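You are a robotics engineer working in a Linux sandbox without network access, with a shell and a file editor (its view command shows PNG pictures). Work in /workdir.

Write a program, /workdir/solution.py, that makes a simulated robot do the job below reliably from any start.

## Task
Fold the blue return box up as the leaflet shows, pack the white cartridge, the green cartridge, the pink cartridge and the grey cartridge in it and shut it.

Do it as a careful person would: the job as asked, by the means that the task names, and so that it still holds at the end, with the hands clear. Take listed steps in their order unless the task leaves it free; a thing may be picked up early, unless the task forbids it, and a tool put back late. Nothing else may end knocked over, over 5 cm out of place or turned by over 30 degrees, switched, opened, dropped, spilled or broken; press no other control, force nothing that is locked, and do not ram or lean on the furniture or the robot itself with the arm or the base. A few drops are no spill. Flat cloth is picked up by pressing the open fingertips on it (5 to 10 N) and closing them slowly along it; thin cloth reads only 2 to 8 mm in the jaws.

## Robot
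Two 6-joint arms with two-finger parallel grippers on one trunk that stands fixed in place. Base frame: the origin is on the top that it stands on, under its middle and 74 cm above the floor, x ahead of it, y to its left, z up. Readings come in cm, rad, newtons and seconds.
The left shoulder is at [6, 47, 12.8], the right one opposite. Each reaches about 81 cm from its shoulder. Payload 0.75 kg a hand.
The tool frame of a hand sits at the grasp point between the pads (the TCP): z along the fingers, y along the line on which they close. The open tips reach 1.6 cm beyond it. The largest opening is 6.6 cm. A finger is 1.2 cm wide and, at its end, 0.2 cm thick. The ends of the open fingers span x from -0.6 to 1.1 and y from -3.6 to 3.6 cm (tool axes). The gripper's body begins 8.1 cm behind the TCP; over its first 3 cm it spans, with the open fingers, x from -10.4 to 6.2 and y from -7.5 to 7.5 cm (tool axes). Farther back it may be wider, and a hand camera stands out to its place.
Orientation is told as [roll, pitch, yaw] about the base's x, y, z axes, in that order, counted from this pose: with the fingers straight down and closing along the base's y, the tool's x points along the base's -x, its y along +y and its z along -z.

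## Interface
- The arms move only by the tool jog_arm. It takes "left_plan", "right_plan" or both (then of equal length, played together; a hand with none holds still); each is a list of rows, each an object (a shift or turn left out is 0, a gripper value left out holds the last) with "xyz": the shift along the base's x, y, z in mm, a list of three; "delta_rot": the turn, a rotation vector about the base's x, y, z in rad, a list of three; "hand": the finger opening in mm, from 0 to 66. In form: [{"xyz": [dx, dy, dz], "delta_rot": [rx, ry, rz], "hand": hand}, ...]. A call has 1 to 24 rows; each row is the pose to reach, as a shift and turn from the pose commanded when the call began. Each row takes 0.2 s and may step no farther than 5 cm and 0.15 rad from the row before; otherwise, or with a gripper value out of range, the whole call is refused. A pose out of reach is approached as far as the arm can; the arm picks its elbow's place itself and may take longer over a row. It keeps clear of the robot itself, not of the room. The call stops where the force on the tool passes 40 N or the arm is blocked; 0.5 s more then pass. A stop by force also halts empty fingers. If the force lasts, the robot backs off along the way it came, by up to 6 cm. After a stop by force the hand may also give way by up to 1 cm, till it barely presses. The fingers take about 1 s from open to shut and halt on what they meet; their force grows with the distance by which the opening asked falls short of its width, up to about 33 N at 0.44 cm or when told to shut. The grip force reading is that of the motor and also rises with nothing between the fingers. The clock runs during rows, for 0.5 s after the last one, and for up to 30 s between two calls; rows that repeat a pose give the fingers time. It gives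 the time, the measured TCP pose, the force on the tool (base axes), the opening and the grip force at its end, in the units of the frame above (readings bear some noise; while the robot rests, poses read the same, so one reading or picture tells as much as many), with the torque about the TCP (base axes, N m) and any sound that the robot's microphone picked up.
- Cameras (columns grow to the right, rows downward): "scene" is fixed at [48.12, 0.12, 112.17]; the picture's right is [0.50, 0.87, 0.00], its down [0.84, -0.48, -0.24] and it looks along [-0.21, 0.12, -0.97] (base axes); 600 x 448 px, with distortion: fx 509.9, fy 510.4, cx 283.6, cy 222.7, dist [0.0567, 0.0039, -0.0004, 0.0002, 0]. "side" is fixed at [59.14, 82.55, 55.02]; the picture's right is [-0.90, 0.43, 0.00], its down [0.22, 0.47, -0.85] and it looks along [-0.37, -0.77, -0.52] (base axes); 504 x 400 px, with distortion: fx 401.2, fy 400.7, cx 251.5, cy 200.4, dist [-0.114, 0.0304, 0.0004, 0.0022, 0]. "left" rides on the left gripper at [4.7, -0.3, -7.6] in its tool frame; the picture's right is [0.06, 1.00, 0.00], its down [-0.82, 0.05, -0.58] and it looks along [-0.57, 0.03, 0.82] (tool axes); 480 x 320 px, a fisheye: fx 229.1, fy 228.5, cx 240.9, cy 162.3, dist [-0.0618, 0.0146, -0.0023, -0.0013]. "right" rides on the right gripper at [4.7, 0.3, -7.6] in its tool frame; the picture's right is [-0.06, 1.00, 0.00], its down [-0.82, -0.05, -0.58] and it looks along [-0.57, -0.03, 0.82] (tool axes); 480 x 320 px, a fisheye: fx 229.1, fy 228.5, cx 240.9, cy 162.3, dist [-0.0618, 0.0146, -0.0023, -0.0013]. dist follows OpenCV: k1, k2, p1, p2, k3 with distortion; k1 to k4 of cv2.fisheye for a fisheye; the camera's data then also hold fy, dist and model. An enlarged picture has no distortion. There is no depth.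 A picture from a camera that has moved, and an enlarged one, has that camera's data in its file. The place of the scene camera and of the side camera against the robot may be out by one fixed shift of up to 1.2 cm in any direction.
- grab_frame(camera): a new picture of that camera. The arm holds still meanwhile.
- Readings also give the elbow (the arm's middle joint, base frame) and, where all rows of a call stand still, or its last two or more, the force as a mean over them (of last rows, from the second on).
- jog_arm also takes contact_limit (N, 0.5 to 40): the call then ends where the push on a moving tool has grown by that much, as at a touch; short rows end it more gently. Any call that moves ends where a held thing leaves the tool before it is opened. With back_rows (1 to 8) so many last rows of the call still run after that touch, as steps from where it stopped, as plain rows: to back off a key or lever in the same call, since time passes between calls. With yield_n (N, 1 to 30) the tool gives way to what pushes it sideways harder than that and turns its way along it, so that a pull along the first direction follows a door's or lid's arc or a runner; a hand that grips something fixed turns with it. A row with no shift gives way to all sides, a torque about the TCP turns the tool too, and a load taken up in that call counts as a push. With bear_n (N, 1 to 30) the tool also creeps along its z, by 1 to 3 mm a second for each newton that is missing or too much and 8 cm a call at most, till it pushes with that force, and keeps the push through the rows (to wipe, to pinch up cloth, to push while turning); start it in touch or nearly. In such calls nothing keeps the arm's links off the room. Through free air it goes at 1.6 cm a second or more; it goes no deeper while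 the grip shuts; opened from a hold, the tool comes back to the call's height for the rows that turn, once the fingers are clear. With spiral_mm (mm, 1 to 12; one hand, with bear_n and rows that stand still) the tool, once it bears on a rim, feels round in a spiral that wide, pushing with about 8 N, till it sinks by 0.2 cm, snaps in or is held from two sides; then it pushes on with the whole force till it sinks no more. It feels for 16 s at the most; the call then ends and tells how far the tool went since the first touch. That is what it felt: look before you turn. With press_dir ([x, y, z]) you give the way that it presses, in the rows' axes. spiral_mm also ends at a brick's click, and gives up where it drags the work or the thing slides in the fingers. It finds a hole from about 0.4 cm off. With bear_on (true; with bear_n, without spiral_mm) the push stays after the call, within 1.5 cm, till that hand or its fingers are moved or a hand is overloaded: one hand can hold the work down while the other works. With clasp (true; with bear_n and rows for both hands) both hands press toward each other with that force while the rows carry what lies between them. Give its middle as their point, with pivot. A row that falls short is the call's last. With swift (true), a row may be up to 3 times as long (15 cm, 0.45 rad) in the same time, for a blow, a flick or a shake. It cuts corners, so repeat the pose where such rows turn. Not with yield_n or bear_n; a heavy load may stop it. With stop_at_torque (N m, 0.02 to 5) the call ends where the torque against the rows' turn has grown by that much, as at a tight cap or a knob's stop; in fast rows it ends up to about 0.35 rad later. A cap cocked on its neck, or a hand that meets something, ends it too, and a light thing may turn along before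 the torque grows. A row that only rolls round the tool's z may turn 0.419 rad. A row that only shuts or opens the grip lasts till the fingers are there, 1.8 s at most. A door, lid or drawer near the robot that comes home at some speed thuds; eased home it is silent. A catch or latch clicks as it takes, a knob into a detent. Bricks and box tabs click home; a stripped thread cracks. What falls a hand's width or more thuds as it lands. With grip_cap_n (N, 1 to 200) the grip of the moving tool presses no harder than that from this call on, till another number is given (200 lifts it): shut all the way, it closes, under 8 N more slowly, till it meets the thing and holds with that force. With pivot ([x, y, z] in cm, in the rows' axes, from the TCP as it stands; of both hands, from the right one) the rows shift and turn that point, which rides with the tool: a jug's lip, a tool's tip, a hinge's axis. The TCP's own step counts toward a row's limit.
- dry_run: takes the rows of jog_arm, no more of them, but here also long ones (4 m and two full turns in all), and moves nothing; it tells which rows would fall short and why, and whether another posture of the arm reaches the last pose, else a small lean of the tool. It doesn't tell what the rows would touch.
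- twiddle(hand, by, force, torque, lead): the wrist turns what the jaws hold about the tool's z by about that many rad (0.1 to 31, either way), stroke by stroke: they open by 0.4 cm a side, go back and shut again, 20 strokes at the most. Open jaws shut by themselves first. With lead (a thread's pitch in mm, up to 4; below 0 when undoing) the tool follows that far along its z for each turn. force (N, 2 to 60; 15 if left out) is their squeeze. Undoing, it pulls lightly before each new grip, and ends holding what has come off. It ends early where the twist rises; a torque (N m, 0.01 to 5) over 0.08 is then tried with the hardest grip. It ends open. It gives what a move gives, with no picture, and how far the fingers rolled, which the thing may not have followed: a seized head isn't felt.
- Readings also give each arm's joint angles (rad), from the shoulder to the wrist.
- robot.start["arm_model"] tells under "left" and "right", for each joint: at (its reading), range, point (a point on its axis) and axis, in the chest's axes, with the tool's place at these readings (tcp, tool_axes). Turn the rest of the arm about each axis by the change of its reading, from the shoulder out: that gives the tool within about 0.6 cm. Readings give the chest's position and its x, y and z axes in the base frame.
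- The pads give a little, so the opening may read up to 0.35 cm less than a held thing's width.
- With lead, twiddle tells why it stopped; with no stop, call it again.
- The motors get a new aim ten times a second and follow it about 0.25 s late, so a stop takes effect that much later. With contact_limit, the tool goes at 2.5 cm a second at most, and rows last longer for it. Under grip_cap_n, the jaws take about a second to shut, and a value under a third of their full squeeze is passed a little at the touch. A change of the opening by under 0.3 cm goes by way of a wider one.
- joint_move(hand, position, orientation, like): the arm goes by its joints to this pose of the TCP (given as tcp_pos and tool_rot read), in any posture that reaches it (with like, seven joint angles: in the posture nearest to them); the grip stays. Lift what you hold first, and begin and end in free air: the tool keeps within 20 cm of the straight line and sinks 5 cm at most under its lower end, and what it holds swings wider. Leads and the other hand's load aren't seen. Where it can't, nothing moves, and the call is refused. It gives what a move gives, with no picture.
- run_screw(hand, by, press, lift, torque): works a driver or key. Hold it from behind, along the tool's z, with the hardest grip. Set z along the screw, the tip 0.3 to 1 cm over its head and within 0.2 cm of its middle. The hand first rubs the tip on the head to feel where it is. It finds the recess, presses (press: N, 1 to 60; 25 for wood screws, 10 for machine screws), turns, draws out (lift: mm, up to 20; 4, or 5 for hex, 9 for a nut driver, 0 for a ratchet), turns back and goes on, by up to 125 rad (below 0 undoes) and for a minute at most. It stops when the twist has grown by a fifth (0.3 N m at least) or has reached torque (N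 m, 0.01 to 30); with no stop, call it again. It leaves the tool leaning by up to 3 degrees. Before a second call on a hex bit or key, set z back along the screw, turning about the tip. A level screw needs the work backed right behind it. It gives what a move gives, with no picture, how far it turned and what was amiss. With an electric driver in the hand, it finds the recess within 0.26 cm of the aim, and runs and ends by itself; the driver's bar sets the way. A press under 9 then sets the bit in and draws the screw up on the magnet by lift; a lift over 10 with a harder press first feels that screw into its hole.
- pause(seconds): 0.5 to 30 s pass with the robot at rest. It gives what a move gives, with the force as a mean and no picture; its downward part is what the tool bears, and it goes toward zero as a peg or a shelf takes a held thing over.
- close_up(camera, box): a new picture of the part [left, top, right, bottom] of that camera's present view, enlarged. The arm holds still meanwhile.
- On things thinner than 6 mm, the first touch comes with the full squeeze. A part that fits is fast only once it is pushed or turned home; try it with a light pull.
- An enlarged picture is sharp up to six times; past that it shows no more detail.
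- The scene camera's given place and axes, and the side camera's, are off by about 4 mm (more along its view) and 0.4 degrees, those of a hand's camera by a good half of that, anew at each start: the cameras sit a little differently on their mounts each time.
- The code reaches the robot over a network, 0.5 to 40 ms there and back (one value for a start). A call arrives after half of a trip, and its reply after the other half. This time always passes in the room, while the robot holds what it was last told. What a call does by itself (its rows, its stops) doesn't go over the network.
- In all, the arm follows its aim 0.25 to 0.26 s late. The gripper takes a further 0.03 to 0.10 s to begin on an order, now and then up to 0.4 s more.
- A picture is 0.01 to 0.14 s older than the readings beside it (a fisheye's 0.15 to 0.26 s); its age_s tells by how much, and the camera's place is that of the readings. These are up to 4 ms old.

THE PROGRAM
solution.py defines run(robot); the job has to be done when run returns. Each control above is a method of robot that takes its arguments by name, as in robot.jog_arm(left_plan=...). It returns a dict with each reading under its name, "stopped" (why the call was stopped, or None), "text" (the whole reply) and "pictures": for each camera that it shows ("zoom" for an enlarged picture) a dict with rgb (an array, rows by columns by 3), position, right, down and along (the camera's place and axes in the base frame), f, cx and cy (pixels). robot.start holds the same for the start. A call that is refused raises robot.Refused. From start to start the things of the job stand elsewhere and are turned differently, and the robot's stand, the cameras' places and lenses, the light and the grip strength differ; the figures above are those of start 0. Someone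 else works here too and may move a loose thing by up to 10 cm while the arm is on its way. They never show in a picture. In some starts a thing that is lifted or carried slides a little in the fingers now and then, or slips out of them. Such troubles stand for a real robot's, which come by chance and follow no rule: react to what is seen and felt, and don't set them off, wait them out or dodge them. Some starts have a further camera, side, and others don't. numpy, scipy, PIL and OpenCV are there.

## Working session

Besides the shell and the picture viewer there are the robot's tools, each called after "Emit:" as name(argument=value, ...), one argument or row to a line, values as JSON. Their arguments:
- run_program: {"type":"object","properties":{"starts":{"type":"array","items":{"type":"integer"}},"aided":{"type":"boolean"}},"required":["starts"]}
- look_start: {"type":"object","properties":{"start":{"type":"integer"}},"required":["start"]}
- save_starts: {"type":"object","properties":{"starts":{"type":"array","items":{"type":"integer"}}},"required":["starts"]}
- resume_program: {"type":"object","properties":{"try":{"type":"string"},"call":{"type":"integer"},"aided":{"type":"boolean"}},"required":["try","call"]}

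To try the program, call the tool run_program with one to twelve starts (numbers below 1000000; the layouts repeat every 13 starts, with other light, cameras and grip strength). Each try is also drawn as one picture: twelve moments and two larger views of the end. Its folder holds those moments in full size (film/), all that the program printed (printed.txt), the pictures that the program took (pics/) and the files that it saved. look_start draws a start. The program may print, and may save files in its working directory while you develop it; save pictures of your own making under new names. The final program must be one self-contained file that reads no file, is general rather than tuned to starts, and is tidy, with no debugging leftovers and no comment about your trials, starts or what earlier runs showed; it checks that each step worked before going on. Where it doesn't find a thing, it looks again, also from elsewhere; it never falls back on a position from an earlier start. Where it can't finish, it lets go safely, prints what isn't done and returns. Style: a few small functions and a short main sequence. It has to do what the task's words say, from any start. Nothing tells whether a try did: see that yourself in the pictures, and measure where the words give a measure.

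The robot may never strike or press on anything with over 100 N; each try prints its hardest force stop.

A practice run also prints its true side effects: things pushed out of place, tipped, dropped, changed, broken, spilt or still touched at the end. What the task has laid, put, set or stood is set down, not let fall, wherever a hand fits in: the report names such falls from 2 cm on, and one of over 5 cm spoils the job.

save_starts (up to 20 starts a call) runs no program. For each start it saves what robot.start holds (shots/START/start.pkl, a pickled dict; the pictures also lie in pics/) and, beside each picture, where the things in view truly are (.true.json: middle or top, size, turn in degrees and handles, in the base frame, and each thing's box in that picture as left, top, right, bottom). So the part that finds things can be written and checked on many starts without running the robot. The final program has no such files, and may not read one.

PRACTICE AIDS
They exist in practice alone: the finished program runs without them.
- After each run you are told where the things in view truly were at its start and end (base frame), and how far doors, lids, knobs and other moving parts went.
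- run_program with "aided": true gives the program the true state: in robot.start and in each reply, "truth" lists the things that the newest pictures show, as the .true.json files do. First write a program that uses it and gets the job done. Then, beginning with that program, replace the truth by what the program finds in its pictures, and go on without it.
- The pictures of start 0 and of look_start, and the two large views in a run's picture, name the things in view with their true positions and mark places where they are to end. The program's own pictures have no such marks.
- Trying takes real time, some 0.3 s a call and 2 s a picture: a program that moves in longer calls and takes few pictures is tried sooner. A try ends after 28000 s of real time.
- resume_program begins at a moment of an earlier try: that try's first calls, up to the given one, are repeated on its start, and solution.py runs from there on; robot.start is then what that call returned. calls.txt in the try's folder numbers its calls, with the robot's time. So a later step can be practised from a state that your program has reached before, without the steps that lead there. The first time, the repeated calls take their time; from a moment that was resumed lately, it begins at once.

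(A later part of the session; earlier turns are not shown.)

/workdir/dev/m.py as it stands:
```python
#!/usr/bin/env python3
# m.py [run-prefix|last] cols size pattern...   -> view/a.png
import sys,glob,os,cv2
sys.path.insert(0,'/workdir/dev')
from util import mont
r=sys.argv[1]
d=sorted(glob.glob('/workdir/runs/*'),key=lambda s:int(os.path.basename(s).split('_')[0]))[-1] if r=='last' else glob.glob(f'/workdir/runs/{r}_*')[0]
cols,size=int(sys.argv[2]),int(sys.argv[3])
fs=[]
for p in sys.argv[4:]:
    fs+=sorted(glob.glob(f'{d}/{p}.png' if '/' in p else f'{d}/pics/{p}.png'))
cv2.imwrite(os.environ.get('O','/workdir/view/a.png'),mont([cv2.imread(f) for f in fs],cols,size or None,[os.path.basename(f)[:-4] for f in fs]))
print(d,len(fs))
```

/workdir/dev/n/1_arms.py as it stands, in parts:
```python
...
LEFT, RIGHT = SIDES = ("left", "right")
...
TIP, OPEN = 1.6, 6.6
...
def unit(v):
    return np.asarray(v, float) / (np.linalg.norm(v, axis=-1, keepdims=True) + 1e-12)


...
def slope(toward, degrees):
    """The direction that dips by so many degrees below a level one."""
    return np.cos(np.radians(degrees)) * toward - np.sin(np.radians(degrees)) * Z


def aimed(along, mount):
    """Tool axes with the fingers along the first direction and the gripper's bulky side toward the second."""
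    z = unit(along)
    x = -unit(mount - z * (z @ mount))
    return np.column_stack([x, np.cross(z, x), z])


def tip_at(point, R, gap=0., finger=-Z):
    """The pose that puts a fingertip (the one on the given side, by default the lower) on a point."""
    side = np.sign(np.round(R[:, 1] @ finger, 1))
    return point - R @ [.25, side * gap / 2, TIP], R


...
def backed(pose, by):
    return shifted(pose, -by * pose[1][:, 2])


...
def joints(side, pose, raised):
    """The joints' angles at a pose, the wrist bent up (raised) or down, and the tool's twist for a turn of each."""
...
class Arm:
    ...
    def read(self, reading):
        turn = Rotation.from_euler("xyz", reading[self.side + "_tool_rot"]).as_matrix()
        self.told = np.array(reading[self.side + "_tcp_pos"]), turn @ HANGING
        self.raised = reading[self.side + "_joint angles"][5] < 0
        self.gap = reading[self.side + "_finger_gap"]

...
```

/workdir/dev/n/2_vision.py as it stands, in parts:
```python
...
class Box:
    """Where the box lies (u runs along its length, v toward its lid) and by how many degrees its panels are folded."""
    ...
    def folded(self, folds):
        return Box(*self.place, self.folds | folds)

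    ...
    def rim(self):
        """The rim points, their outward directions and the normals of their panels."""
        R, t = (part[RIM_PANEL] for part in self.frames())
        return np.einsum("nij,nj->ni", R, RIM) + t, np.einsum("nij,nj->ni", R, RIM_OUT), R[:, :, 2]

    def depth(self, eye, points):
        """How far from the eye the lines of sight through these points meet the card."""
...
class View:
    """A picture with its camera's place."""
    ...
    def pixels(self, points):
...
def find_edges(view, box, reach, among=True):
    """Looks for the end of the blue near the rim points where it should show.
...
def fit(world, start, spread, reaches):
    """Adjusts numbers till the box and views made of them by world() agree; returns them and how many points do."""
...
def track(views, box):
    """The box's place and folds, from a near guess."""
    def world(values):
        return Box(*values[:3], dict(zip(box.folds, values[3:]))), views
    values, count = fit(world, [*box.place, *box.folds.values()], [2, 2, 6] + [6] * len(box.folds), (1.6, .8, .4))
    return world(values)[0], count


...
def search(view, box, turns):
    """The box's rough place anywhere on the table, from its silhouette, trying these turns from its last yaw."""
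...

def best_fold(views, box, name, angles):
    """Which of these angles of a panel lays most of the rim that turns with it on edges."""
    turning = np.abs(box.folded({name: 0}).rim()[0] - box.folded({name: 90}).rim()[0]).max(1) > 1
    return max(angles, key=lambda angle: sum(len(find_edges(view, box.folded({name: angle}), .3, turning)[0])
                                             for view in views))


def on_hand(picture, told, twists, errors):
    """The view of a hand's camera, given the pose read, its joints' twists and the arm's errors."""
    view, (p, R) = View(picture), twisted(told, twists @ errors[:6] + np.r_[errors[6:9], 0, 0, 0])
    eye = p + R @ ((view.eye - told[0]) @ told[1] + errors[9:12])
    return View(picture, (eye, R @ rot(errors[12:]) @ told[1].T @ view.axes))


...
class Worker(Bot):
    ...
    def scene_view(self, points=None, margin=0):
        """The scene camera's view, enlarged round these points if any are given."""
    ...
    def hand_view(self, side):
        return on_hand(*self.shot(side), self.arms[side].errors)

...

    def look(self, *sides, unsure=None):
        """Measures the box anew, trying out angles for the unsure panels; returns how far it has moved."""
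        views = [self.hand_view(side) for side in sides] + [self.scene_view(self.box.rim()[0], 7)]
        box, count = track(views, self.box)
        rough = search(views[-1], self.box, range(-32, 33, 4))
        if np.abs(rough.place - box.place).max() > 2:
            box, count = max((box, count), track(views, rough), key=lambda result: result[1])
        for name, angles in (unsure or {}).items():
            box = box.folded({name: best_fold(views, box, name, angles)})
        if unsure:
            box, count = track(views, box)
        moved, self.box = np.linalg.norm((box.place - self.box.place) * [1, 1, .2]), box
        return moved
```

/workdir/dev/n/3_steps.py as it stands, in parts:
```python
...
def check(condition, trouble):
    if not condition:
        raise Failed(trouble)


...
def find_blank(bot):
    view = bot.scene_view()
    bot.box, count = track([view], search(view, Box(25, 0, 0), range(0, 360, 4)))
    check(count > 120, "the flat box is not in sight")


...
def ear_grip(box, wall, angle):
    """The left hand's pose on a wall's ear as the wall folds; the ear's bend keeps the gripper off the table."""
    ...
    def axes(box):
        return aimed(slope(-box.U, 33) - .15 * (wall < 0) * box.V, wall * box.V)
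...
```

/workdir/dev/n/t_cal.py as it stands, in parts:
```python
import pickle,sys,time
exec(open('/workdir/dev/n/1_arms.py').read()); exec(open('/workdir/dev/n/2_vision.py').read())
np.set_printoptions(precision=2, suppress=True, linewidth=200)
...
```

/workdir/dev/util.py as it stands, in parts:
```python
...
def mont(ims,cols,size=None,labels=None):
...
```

View /workdir/runs/066_start0/film.png

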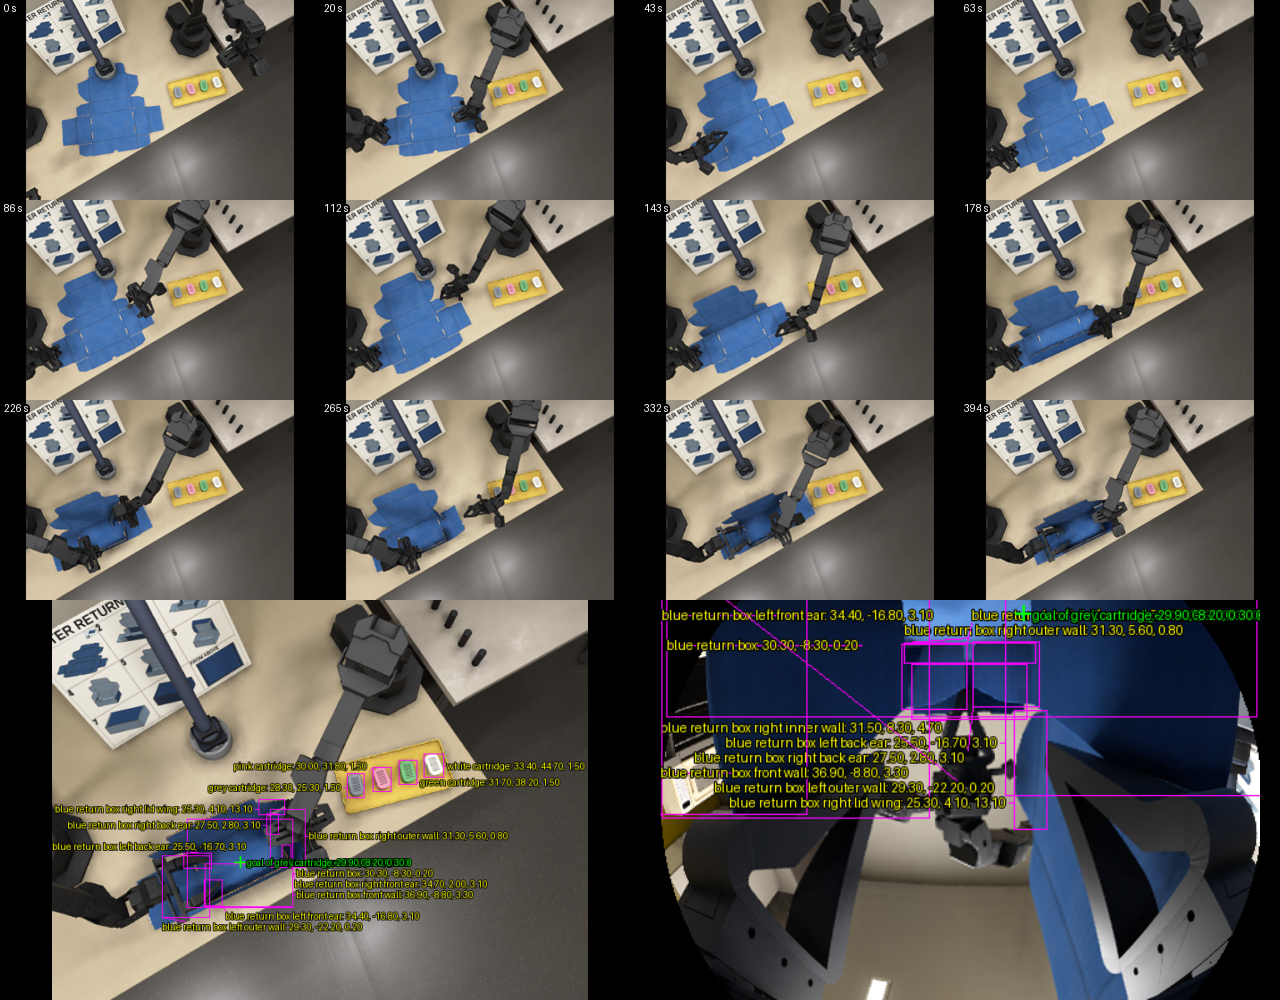

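```bash
cd /workdir; dev/m.py 066 2 640 306_left 307_zoom 316_left 317_zoom; cat dev/e37.py | head -60; cat dev/s2.py
```

```text
/workdir/runs/066_start0 4
def run(robot):
    b = bot = begin(robot); arm = b.arms[L]; right = b.arms[Rt]
    box = hand_box(b, L); U, V = box.U, box.V
    W = lambda *a: wall_pose(box, 1, *a)
    def look(tag):
        r = b.call("grab_frame", camera="side")
        angles(b, r, f"{tag} A{where(b, L, box, -box.U)} F{arm.force} g{arm.gap} {b.last['left_finger_force']}")
    b.move(L, [shifted(arm.aim, -1.5 * V), shifted(arm.aim, -2.5 * V + 6 * Z), shifted(arm.aim, -2.5 * V + 10 * Z)], step=1.5); walls(b)
    b.swing(L, W(27, 12, 35, 1)); b.move(L, [W(26, 3.6, 35, 1)], gap=1); b.settle(L); shot(b, box, "ready")
    follow(b, L, [(26, 3.6, 35, 1), (20, 3.7, 35, 1.2), (17.9, 3.8, 35, 4.3), (14, 3.9, 35, 5.5), (11.5, 3.7, 35, 5.5)], W); look("35")
    last = (11.5, 3.7, 35, 5.5)
    for k in ((11.4, 3.7, 55, 4.6), (11.9, 4.5, 75, 4.2), (12., 4.3, 85, 3.9), (12, 3.5, 90, 3.6), (11.8, 2.5, 90, 3), (11.5, 2, 90, 2.3), (11.2, 2, 90, 1.4)):
        follow(b, L, [last, k], W, 4); last = k; look(str(k))
        if arm.pose[0][2] - arm.aim[0][2] > 1.3: break
    else:
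        grip(b, L); look("shut")
    walls(b); shot(b, box)
def crease_ears(b, side, box, end):
    V = box.V; arm = b.arms[side]
    for wall, R in ((-1, aimed(-Z, -V)), (1, aimed(slope(V, 55), -V))):
        T = lambda u, v, z=3.3: tip_at(box(end * u, wall * v, z), R)
        b.move(side, [T(15.5, 1.5, 12), T(15.5, 1.5, 8)], gap=0); b.settle(side)
        b.move(side, [T(15.5, 1.5), T(10.5, 2.4), T(8.3, 3.3), T(7, 4.4), T(6.7, 5.)], step=1); peek(b, side, "ear", box)
        b.move(side, [T(6.7, 3.5), T(6.7, 2.5, 9), T(6.7, 2.5, 12)], step=1.5); walls(b)
def raise_end(b, side, end):
    box = hand_box(b, side); U, V = end * box.U, box.V; arm = b.arms[side]
    R = aimed(slope(-U, 33), -V); W = lambda *a: wall_pose(box, end, *a)
    b.swing(side, tip_at(box(end * 25, 0, 12), R, OPEN))
    b.move(side, [tip_at(box(end * 25, 0, 3), R, OPEN)], gap=OPEN); b.settle(side)
    box = hand_box(b, side, ["inner-", "outer-"] if end < 0 else None)
    pry(b, side, box(end * 24.05, 0, 0), -U, R); peek(b, side, "pried", box)
    b.move(side, [shifted(arm.aim, 6 * U + .5 * Z)], step=1)
    box = hand_box(b, side)
    b.move(side, [W(26, 3, 36, 6.6)], gap=6.6); b.move(side, [W(25.5, 1.1, 36, 6.6)]); b.settle(side)
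    arc = lambda a: (10.8 + 8.2 * np.cos(np.radians(a)), .15 + 8.2 * np.sin(np.radians(a)), 36, 6.6)
    follow(b, side, [(25.5, 1.1, 36, 6.6), (22, .9, 36, 6.6), arc(5), arc(30), arc(55), arc(75), arc(92)], W); walls(b)
    follow(b, side, [arc(92), arc(65), (20, 4, 36, 6.6), (24, 5, 36, 6.6)], W); walls(b)
def roll_end(b, side, end):
    box = hand_box(b, side); arm = b.arms[side]
    W = lambda *a: wall_pose(box, end, *a)
    def look(tag):
        r = b.call("grab_frame", camera="scene")
        angles(b, r, f"{tag} A{where(b, side, box, -end * box.U)} F{arm.force} g{arm.gap}")
    b.move(side, [W(26, 3.6, 35, 1)], gap=1); b.settle(side)
    follow(b, side, [(26, 3.6, 35, 1), (20, 3.7, 35, 1.2), (17.9, 3.8, 35, 4.3), (14, 3.9, 35, 5.5), (11.5, 3.7, 35, 5.5)], W); look("35")
    last = (11.5, 3.7, 35, 5.5)
    for k in ((11.4, 3.7, 55, 4.6), (11.9, 4.5, 75, 4.2), (12., 4.3, 85, 3.9), (12, 3.5, 90, 3.6), (11.8, 2.5, 90, 3), (11.5, 2, 90, 2.3), (11.2, 2, 90, 1.4)):
        follow(b, side, [last, k], W, 4); last = k; look(str(k))
        if arm.pose[0][2] - arm.aim[0][2] > 1.3: break
    else:
        grip(b, side); look("shut")
    walls(b)
```

View /workdir/view/a.png

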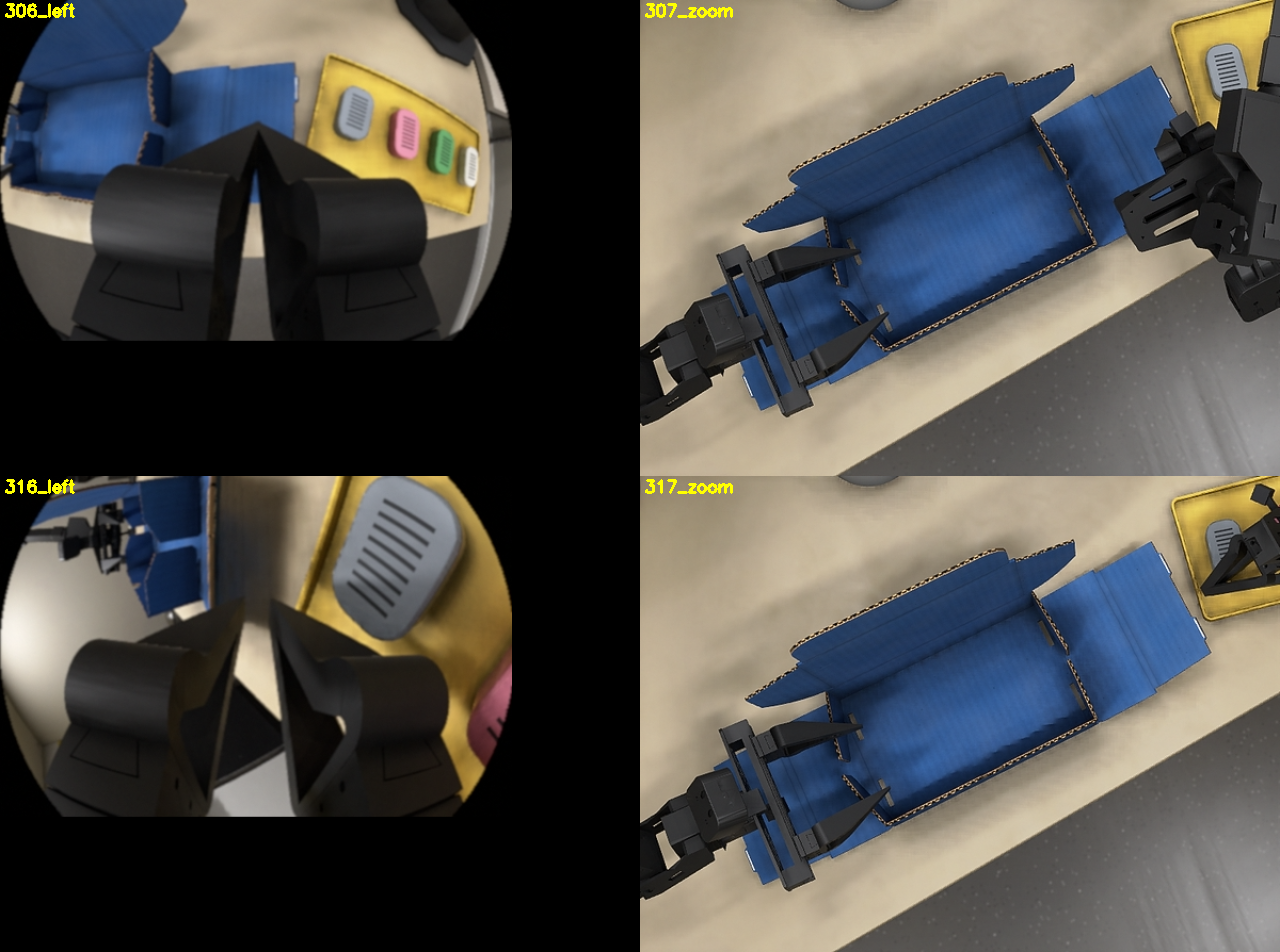

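```bash
cd /workdir
cat > dev/n/t_look.py <<'E'
# t_look.py RUN n [n..] : overlay of truth model (red), estimate (green) and edges found (yellow) -> view/a.png
import sys,glob,pickle,numpy as np,cv2
sys.path.insert(0,'/workdir/dev')
from util import mont
exec(''.join(open(f).read() for f in sorted(glob.glob('/workdir/dev/n/[12]_*.py'))))
np.set_printoptions(precision=2, suppress=True, linewidth=200)
def load(run):
    f=open(glob.glob(f'/workdir/runs/{run}*')[0]+'/looks.pkl','rb'); out=[]
    while True:
        try: L=pickle.load(f)
        except EOFError: return out
        L['views']=[View({k:(cv2.imdecode(x,1) if k=='rgb' else x) for k,x in p.items()},(e,a)) for p,e,a in L['views']]
        out.append(L)
def draw(view,boxes,S=2,edges=None):
    im=cv2.resize(view.picture['rgb'][...,::-1],None,fx=S,fy=S,interpolation=cv2.INTER_CUBIC)
    im=np.uint8(255*(im/255.)**.6)
    for box,c in boxes:
        pts=box.rim()[0]; ok=((pts-view.eye)@view.axes[:,2]>1)&(box.depth(view.eye,pts)>np.linalg.norm(pts-view.eye,axis=1)-.6)
        for p in view.pixels(pts[ok]): cv2.circle(im,tuple(int(x) for x in np.clip((p+.5)*S,-1e4,1e4)),1,c,-1)
    if edges is not None:
        idx,face,_=find_edges(view,edges,.3)
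        for p in view.pixels(edges.rim()[0][idx]+face): cv2.circle(im,tuple(int(x) for x in (p+.5)*S),3,(0,255,255),1)
    return im
def true_box(L):
    place,folds=L['truth']; return Box(*L['after'][0],L['after'][1]|folds)
if __name__=='__main__':
    ims=[]
    for L in load(sys.argv[1]):
        if str(L['n']) in sys.argv[2:]:
            T=true_box(L)
            for v in L['views']: ims.append(draw(v,[(Box(*L['after'][0],L['after'][1]),(0,255,0)),(T,(0,0,255))],edges=T))
    cv2.imwrite('/workdir/view/a.png',mont(ims,2,800,['']*len(ims)))
E
python3 dev/n/t_look.py 066_start0 170 229
```

```text
(no output)
```

View /workdir/view/a.png

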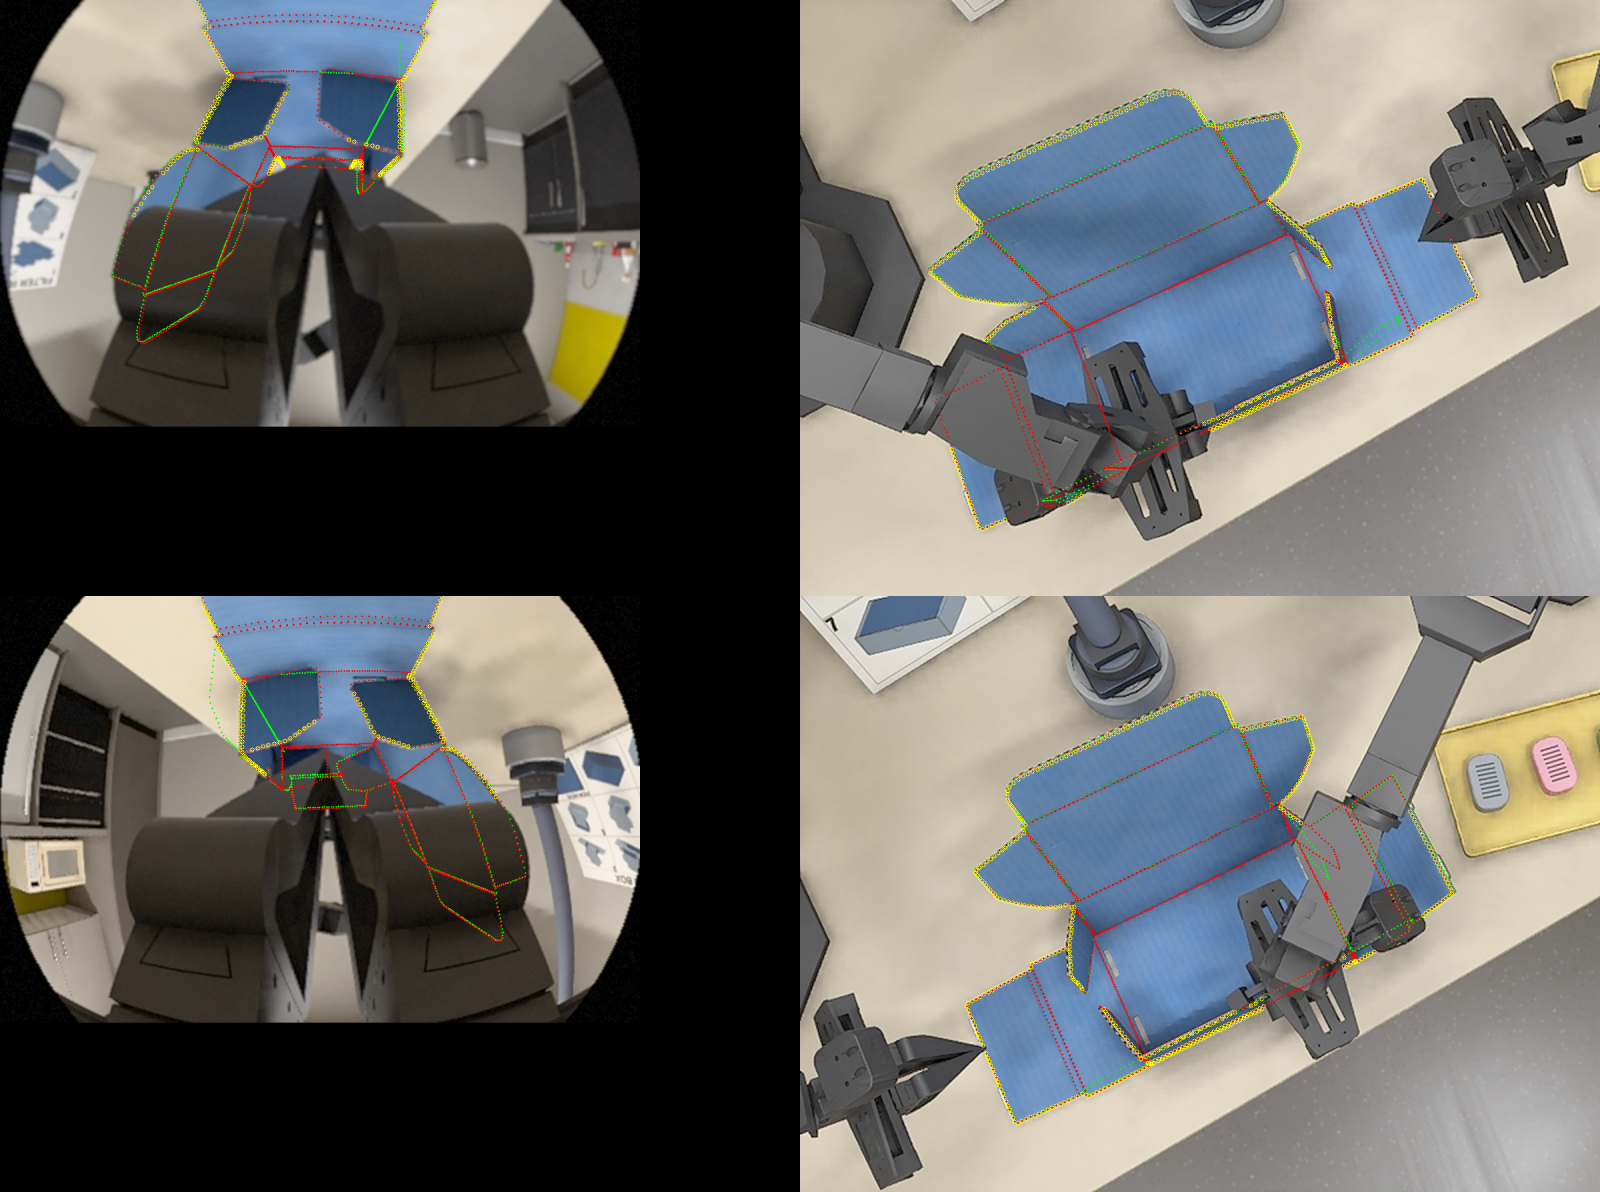

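```bash
cd /workdir; python3 - <<'E'
import re
p='dev/n/2_vision.py'; s=open(p).read()
a=s.index('def best_fold('); b=s.index('def on_hand(')
s=s[:a]+'''def support(views, box):
    """How many separate bits of the edges in the views this box accounts for."""
    total, points = 0, box.rim()[0]
    for view in views:
        rays = unit(points[find_edges(view, box, .25)[0]] - view.eye) * np.linalg.norm(view.eye - box.origin)
        total += len(np.unique(np.round(rays / .7), axis=0))
    return total


def measure(views, expected, unsure):
    """The box in these views, the last of which shows all of it. Unsure panels are tried at the angles given."""
    box = track(views, expected)
    rough = search(views[-1], expected, range(-32, 33, 4))
    if np.abs(rough.place - box.place).max() > 2:
        box = max(box, track(views, rough), key=lambda box: support(views, box))
    for name, angles in unsure.items():
        box = max((box.folded({name: angle}) for angle in angles), key=lambda box: support(views, box))
    return track(views, box) if unsure else box


'''+s[b:]
s=s.replace('''    values, count = fit(world, [*box.place, *box.folds.values()], [2, 2, 6] + [6] * len(box.folds), (1.6, .8, .4))
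    return world(values)[0], count''','''    return world(fit(world, [*box.place, *box.folds.values()], [2, 2, 6] + [4] * len(box.folds), (1.6, .8, .4))[0])[0]''')
a=s.index('    def look(')
s=s[:a]+'''    def look(self, *sides, unsure=None):
        """Measures the box's place anew, and the folds of the unsure panels; returns how far it has moved."""
        views = [self.hand_view(side) for side in sides] + [self.scene_view(self.box.rim()[0], 7)]
        box = measure(views, self.box, unsure or {})
        moved = np.linalg.norm((box.place - self.box.place) * [1, 1, .2])
        self.box = Box(*box.place, self.box.folds | {name: box.folds[name] for name in unsure or {}})
        return moved
'''
open(p,'w').write(s)
p='dev/n/3_steps.py'; s=open(p).read()
s=s.replace('''    bot.box, count = track([view], search(view, Box(25, 0, 0), range(0, 360, 4)))
    check(count > 120,''','''    bot.box = track([view], search(view, Box(25, 0, 0), range(0, 360, 4)))
    check(support([view], bot.box) > 60,''')
open(p,'w').write(s)
E
cat > dev/n/t_meas.py <<'E'
# t_meas.py RUN.. : re-run measure on logged looks that had unsure panels (or all with A=1); expected folds = truth + noise
import sys,os,time; exec(open('/workdir/dev/n/t_look.py').read().split("if __name__")[0])
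def short(k): return k[0].upper() if isinstance(k, str) else "".join(w[0] for w in k[0].split()) + "+-"[k[1] < 0]
from multiprocessing import Pool
def one(L):
    place,folds=L['truth']; t=time.time()
    exp=Box(*L['before'][0],L['before'][1]|({} if os.environ.get('RAW') else {k:v+3*np.random.randn() for k,v in L['known'].items() if k in L['before'][1] and k not in (L['unsure'] or {})}))
    b=measure(L['views'],exp,L['unsure'] or {})
    err=(b.place-place-L['off']).round(1) if place is not None else None
    return f"{L['n']} {L['step']} {err} sup {[support([v],b) for v in L['views']]} "+' '.join(f"{short(k)}={b.folds[k]:.0f}/{folds.get(k,np.nan):.0f}" for k in (L['unsure'] or {}))+f' {time.time()-t:.1f}s'
for run in sys.argv[1:]:
    Ls=load(run); known={}
    for L in Ls: known=known|L['truth'][1]; L['known']=known
    Ls=[L for L in Ls if L['unsure'] or os.environ.get('A')]
    with Pool(os.cpu_count()) as p: print(run,*p.map(one,Ls),sep='\n')
E
nproc; OMP_NUM_THREADS=1 python3 dev/n/t_meas.py 066_start0 066_start5
```

```text
2
066_start0
88 fold_wall[1] [-0.1 -0.  -0.3] sup [95, 273] be+=21/19 0.6s
104 fold_wall[1] [ 0.1 -0.1 -0.4] sup [133, 255] B=68/nan 1.5s
123 fold_wall[-1] [ 0.  -0.   0.4] sup [78, 139] fe+=25/23 0.8s
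140 fold_wall[-1] [ 0.   0.  -0.1] sup [45, 151] F=81/nan 1.6s
170 push_ears['left'] [ 0.1 -0.1  0.2] sup [120, 250] B=69/69 be+=65/65 fe+=76/77 2.5s
189 raise_end['left'] [ 0.  -0.1  0.1] sup [115, 248] i+=14/14 0.8s
196 raise_end['left'] [ 0.1 -0.1 -0.2] sup [79, 250] o+=38/37 1.4s
229 push_ears['right'] [ 0.1 -0.  -0.2] sup [108, 252] B=69/70 be-=65/65 fe-=74/74 2.8s
238 lie_across_ears[] [ 0.  -0.1 -0.2] sup [204] B=91/91 1.2s
268 crease_ears['left'] [ 0.1  0.  -0. ] sup [127, 230] be+=83/nan fe+=87/nan 1.7s
066_start5
92 fold_wall[1] [-0.  -0.  -0.3] sup [95, 261] be+=21/19 0.7s
105 fold_wall[1] [ 0.1 -0.   0.2] sup [131, 235] B=68/nan 1.6s
124 fold_wall[-1] [ 0.  -0.   0.1] sup [87, 133] fe+=23/21 0.7s
141 fold_wall[-1] [0.  0.1 0.1] sup [71, 115] F=81/nan 1.7s
168 push_ears['left'] [ 0.  -0.1 -0.2] sup [116, 217] B=69/69 be+=66/66 fe+=74/75 2.1s
186 raise_end['left'] [ 0.  -0.1 -0.3] sup [121, 228] i+=15/15 0.9s
197 raise_end['left'] [-0.1 -0.1  0.6] sup [79, 221] o+=41/40 1.2s
235 push_ears['right'] [-0.1 -0.1 -0.3] sup [125, 231] B=69/69 be-=68/67 fe-=72/74 2.8s
245 lie_across_ears[] [-0.  -0.1 -0. ] sup [164] B=92/91 1.1s
274 crease_ears['left'] [0.1 0.2 0.2] sup [121, 211] be+=85/nan fe+=90/nan 1.6s
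```

```bash
cd /workdir; cat > /tmp/j.py <<'E'
import glob,numpy as np
exec(''.join(open(f).read() for f in sorted(glob.glob('/workdir/dev/n/[123]_*.py'))))
np.set_printoptions(precision=2, suppress=True, linewidth=200)
for yaw in (85,90,95):
  box=Box(27.3,-16.5,yaw)
  for wall in (-1,1):
    print(yaw,wall)
    for a in (0,20,45,70,90,120,155): print('  ',a,joints(LEFT,ear_grip(box,wall,a),True)[0])
E
python3 /tmp/j.py; python3 - <<'E'
import pickle
s=pickle.load(open('/workdir/shots/0/start.pkl','rb'))
print([ (j['range']) for j in s['arm_model']['left']['joints']] if 'joints' in s['arm_model']['left'] else s['arm_model']['left'])
E
```

```text
85 -1
   0 [ 0.9   0.66  1.54 -1.92 -0.35  3.  ]
   20 [ 0.98  0.6   1.71 -0.51 -0.21  1.4 ]
   45 [ 1.03  0.58  1.81 -0.05 -0.37  0.66]
   70 [ 0.9   0.61  1.82 -0.84 -0.63  0.9 ]
   90 [ 0.84  0.64  1.75 -1.17 -0.74  0.74]
   120 [ 0.85  0.62  1.77 -1.22 -0.74  0.2 ]
   155 [ 0.95  0.56  1.82 -1.22 -0.48 -0.4 ]
85 1
   0 [ 1.19  0.43  1.98 -1.5  -0.39 -0.4 ]
   20 [ 1.07  0.49  1.86 -1.74 -0.71  0.01]
   45 [ 0.99  0.56  1.74 -1.79 -0.94  0.35]
   70 [ 0.98  0.53  1.94 -1.31 -0.87  0.35]
   90 [ 1.02  0.51  2.03 -1.03 -0.81  0.55]
   120 [ 1.01  0.51  2.01 -1.04 -0.76  1.14]
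   155 [ 0.97  0.54  1.84 -1.51 -0.71  2.21]
90 -1
   0 [ 0.93  0.61  1.64 -1.78 -0.24  2.94]
   20 [ 1.03  0.57  1.77  0.05 -0.22  0.93]
   45 [ 1.08  0.55  1.86  0.27 -0.4   0.42]
   70 [ 0.95  0.57  1.9  -0.6  -0.61  0.73]
   90 [ 0.88  0.59  1.85 -0.98 -0.69  0.61]
   120 [ 0.9   0.58  1.86 -1.03 -0.68  0.08]
   155 [ 1.    0.52  1.89 -0.96 -0.41 -0.57]
90 1
   0 [ 1.26  0.42  1.98 -1.34 -0.29 -0.46]
   20 [ 1.13  0.47  1.9  -1.63 -0.6   0.01]
   45 [ 1.03  0.53  1.8  -1.69 -0.84  0.33]
   70 [ 1.04  0.51  2.   -1.14 -0.8   0.27]
   90 [ 1.09  0.49  2.08 -0.83 -0.75  0.44]
   120 [ 1.08  0.49  2.06 -0.83 -0.7   1.03]
   155 [ 1.02  0.51  1.91 -1.35 -0.62  2.13]
95 -1
   0 [ 0.97  0.57  1.72 -1.54 -0.15  2.77]
   20 [ 1.07  0.54  1.83  0.49 -0.27  0.57]
   45 [ 1.14  0.53  1.89  0.55 -0.46  0.23]
   70 [ 1.    0.54  1.97 -0.35 -0.6   0.57]
   90 [ 0.93  0.55  1.94 -0.75 -0.66  0.46]
   120 [ 0.95  0.54  1.95 -0.81 -0.64 -0.07]
   155 [ 1.06  0.49  1.94 -0.64 -0.36 -0.8 ]
95 1
   0 [ 1.33  0.43  1.97 -1.1  -0.19 -0.58]
   20 [ 1.19  0.46  1.92 -1.51 -0.5  -0.02]
   45 [ 1.09  0.51  1.85 -1.57 -0.74  0.31]
   70 [ 1.11  0.49  2.04 -0.95 -0.73  0.18]
   90 [ 1.17  0.47  2.11 -0.6  -0.71  0.33]
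   120 [ 1.15  0.47  2.09 -0.6  -0.66  0.91]
   155 [ 1.08  0.48  1.96 -1.16 -0.54  2.03]
{'at': [0.20403, -0.2426, 0.0, 1.53554, -0.00035, 1.85651, 0.20385], 'range': [[-3.05433, 3.05433], [-1.81514, 1.22173], [0.0, 0.0], [0.03491, 3.10669], [-3.05433, 3.05433], [-1.8326, 2.19911], [-3.05433, 3.05433]], 'point': [[6.0, 47.0, -4.8], [6.0, 47.0, 0.0], [6.0, 47.0, 0.0], [4.61, 47.29, 30.56], [23.44, 43.39, 36.04], [32.86, 41.45, 38.78], [32.78, 41.47, 28.31]], 'axis': [[0.0, 0.0, -1.0], [0.2025, 0.9793, 0.0], [0.0, 0.0, 0.0], [0.2025, 0.9793, 0.0], [-0.9417, 0.1948, -0.2742], [0.2024, 0.9793, 0.0003], [0.0077, -0.0019, 1.0]], 'slides': [False, False, False, False, False, False, False], 'tcp': [32.71, 41.48, 18.81], 'tool_axes': [[-1.0, -0.0008, 0.0069], [-0.0008, 1.0, 0.0019], [-0.0069, 0.0019, -1.0]]}
```

```bash
cd /workdir; cat > /tmp/j.py <<'E'
import glob,numpy as np
exec(''.join(open(f).read() for f in sorted(glob.glob('/workdir/dev/n/[123]_*.py'))))
np.set_printoptions(precision=2, suppress=True, linewidth=200)
def eg(box, wall, angle, b0, s0):
    bend = np.radians(np.interp(angle, [0, 45, 90, 175], [b0, 42, 5, -36]))
    skew = np.radians(np.interp(angle, [30, 80], [s0, 21]))
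    up, inner = slope(wall * box.V, -angle), slope(wall * box.V, -angle - 90)
    ear = np.cos(bend) * box.U + np.sin(bend) * inner
    return box(10.47, wall * 6.65, .15) + 4.1 * up + 2.8 * ear, aimed(-np.cos(skew) * ear - np.sin(skew) * up, up)
for b0,s0 in ((42,-14),(42,-3),(39,-3),(39,3)):
  for yaw in (84,90,96):
    box=Box(27.3,-16.5,yaw)
    J=np.array([joints(LEFT,eg(box,-1,a,b0,s0),True)[0] for a in range(0,156,5)])
    p,R=eg(box,-1,0,b0,s0); below=backed((p,R),-TIP)[0]*[1,1,0]
    K=np.array([joints(LEFT,tip_at(below+d*box.U+.8*Z,R,4),True)[0] for d in (7,.6)])
    print(b0,s0,yaw,'roll',J[0,5].round(2),K[:,5],'pitch',J[:,4].max().round(2),'rate',np.abs(np.diff(J,axis=0)).max(0), 'elbow',J[:,2].min().round(2))
E
python3 /tmp/j.py
```

```text
42 -14 84 roll 3.01 [2.81 3.14] pitch -0.2 rate [0.03 0.02 0.05 0.47 0.08 0.52] elbow 1.52
42 -14 90 roll 2.94 [2.67 3.13] pitch -0.14 rate [0.03 0.02 0.04 0.63 0.09 0.68] elbow 1.64
42 -14 96 roll 2.71 [2.38 3.1 ] pitch -0.09 rate [0.03 0.01 0.04 0.81 0.09 0.85] elbow 1.73
42 -3 84 roll 3.14 [ 2.99 -3.07] pitch -0.23 rate [0.02 0.03 0.06 0.37 0.1  0.41] elbow 1.38
42 -3 90 roll 3.1 [ 2.94 -3.08] pitch -0.17 rate [0.03 0.03 0.04 0.54 0.09 0.59] elbow 1.53
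42 -3 96 roll 3.06 [ 2.86 -3.1 ] pitch -0.11 rate [0.03 0.02 0.04 0.7  0.08 0.75] elbow 1.66
39 -3 84 roll 3.01 [2.88 3.09] pitch -0.23 rate [0.02 0.03 0.05 0.32 0.1  0.36] elbow 1.41
39 -3 90 roll 2.94 [2.79 3.04] pitch -0.2 rate [0.03 0.03 0.04 0.44 0.09 0.49] elbow 1.56
39 -3 96 roll 2.83 [2.67 2.97] pitch -0.16 rate [0.03 0.02 0.04 0.52 0.07 0.56] elbow 1.69
39 3 84 roll 3.07 [2.95 3.14] pitch -0.21 rate [0.02 0.04 0.06 0.22 0.09 0.31] elbow 1.31
39 3 90 roll 3.02 [2.88 3.09] pitch -0.14 rate [0.03 0.03 0.04 0.33 0.1  0.38] elbow 1.49
39 3 96 roll 2.94 [2.8  3.04] pitch -0.13 rate [0.03 0.03 0.04 0.57 0.09 0.61] elbow 1.63
```

```bash
cd /workdir; ls runs/066_start5/pics | tail -4; ls runs/066_start5/film; python3 - <<'E'
import sys,cv2,glob; sys.path.insert(0,'dev')
from util import mont
d='runs/066_start5'
fs=sorted(glob.glob(d+'/pics/*.png'))[-2:]+[sorted(glob.glob(d+'/film/*'))[-1]]
cv2.imwrite('view/a.png',mont([cv2.imread(f) for f in fs],3,560,['']*3))
E
```

```text
321_left.json
321_left.png
322_zoom.json
322_zoom.png
00_0s.png
01_19s.png
02_43s.png
03_61s.png
04_87s.png
05_111s.png
06_144s.png
07_179s.png
08_225s.png
09_265s.png
10_334s.png
11_407s.png
```

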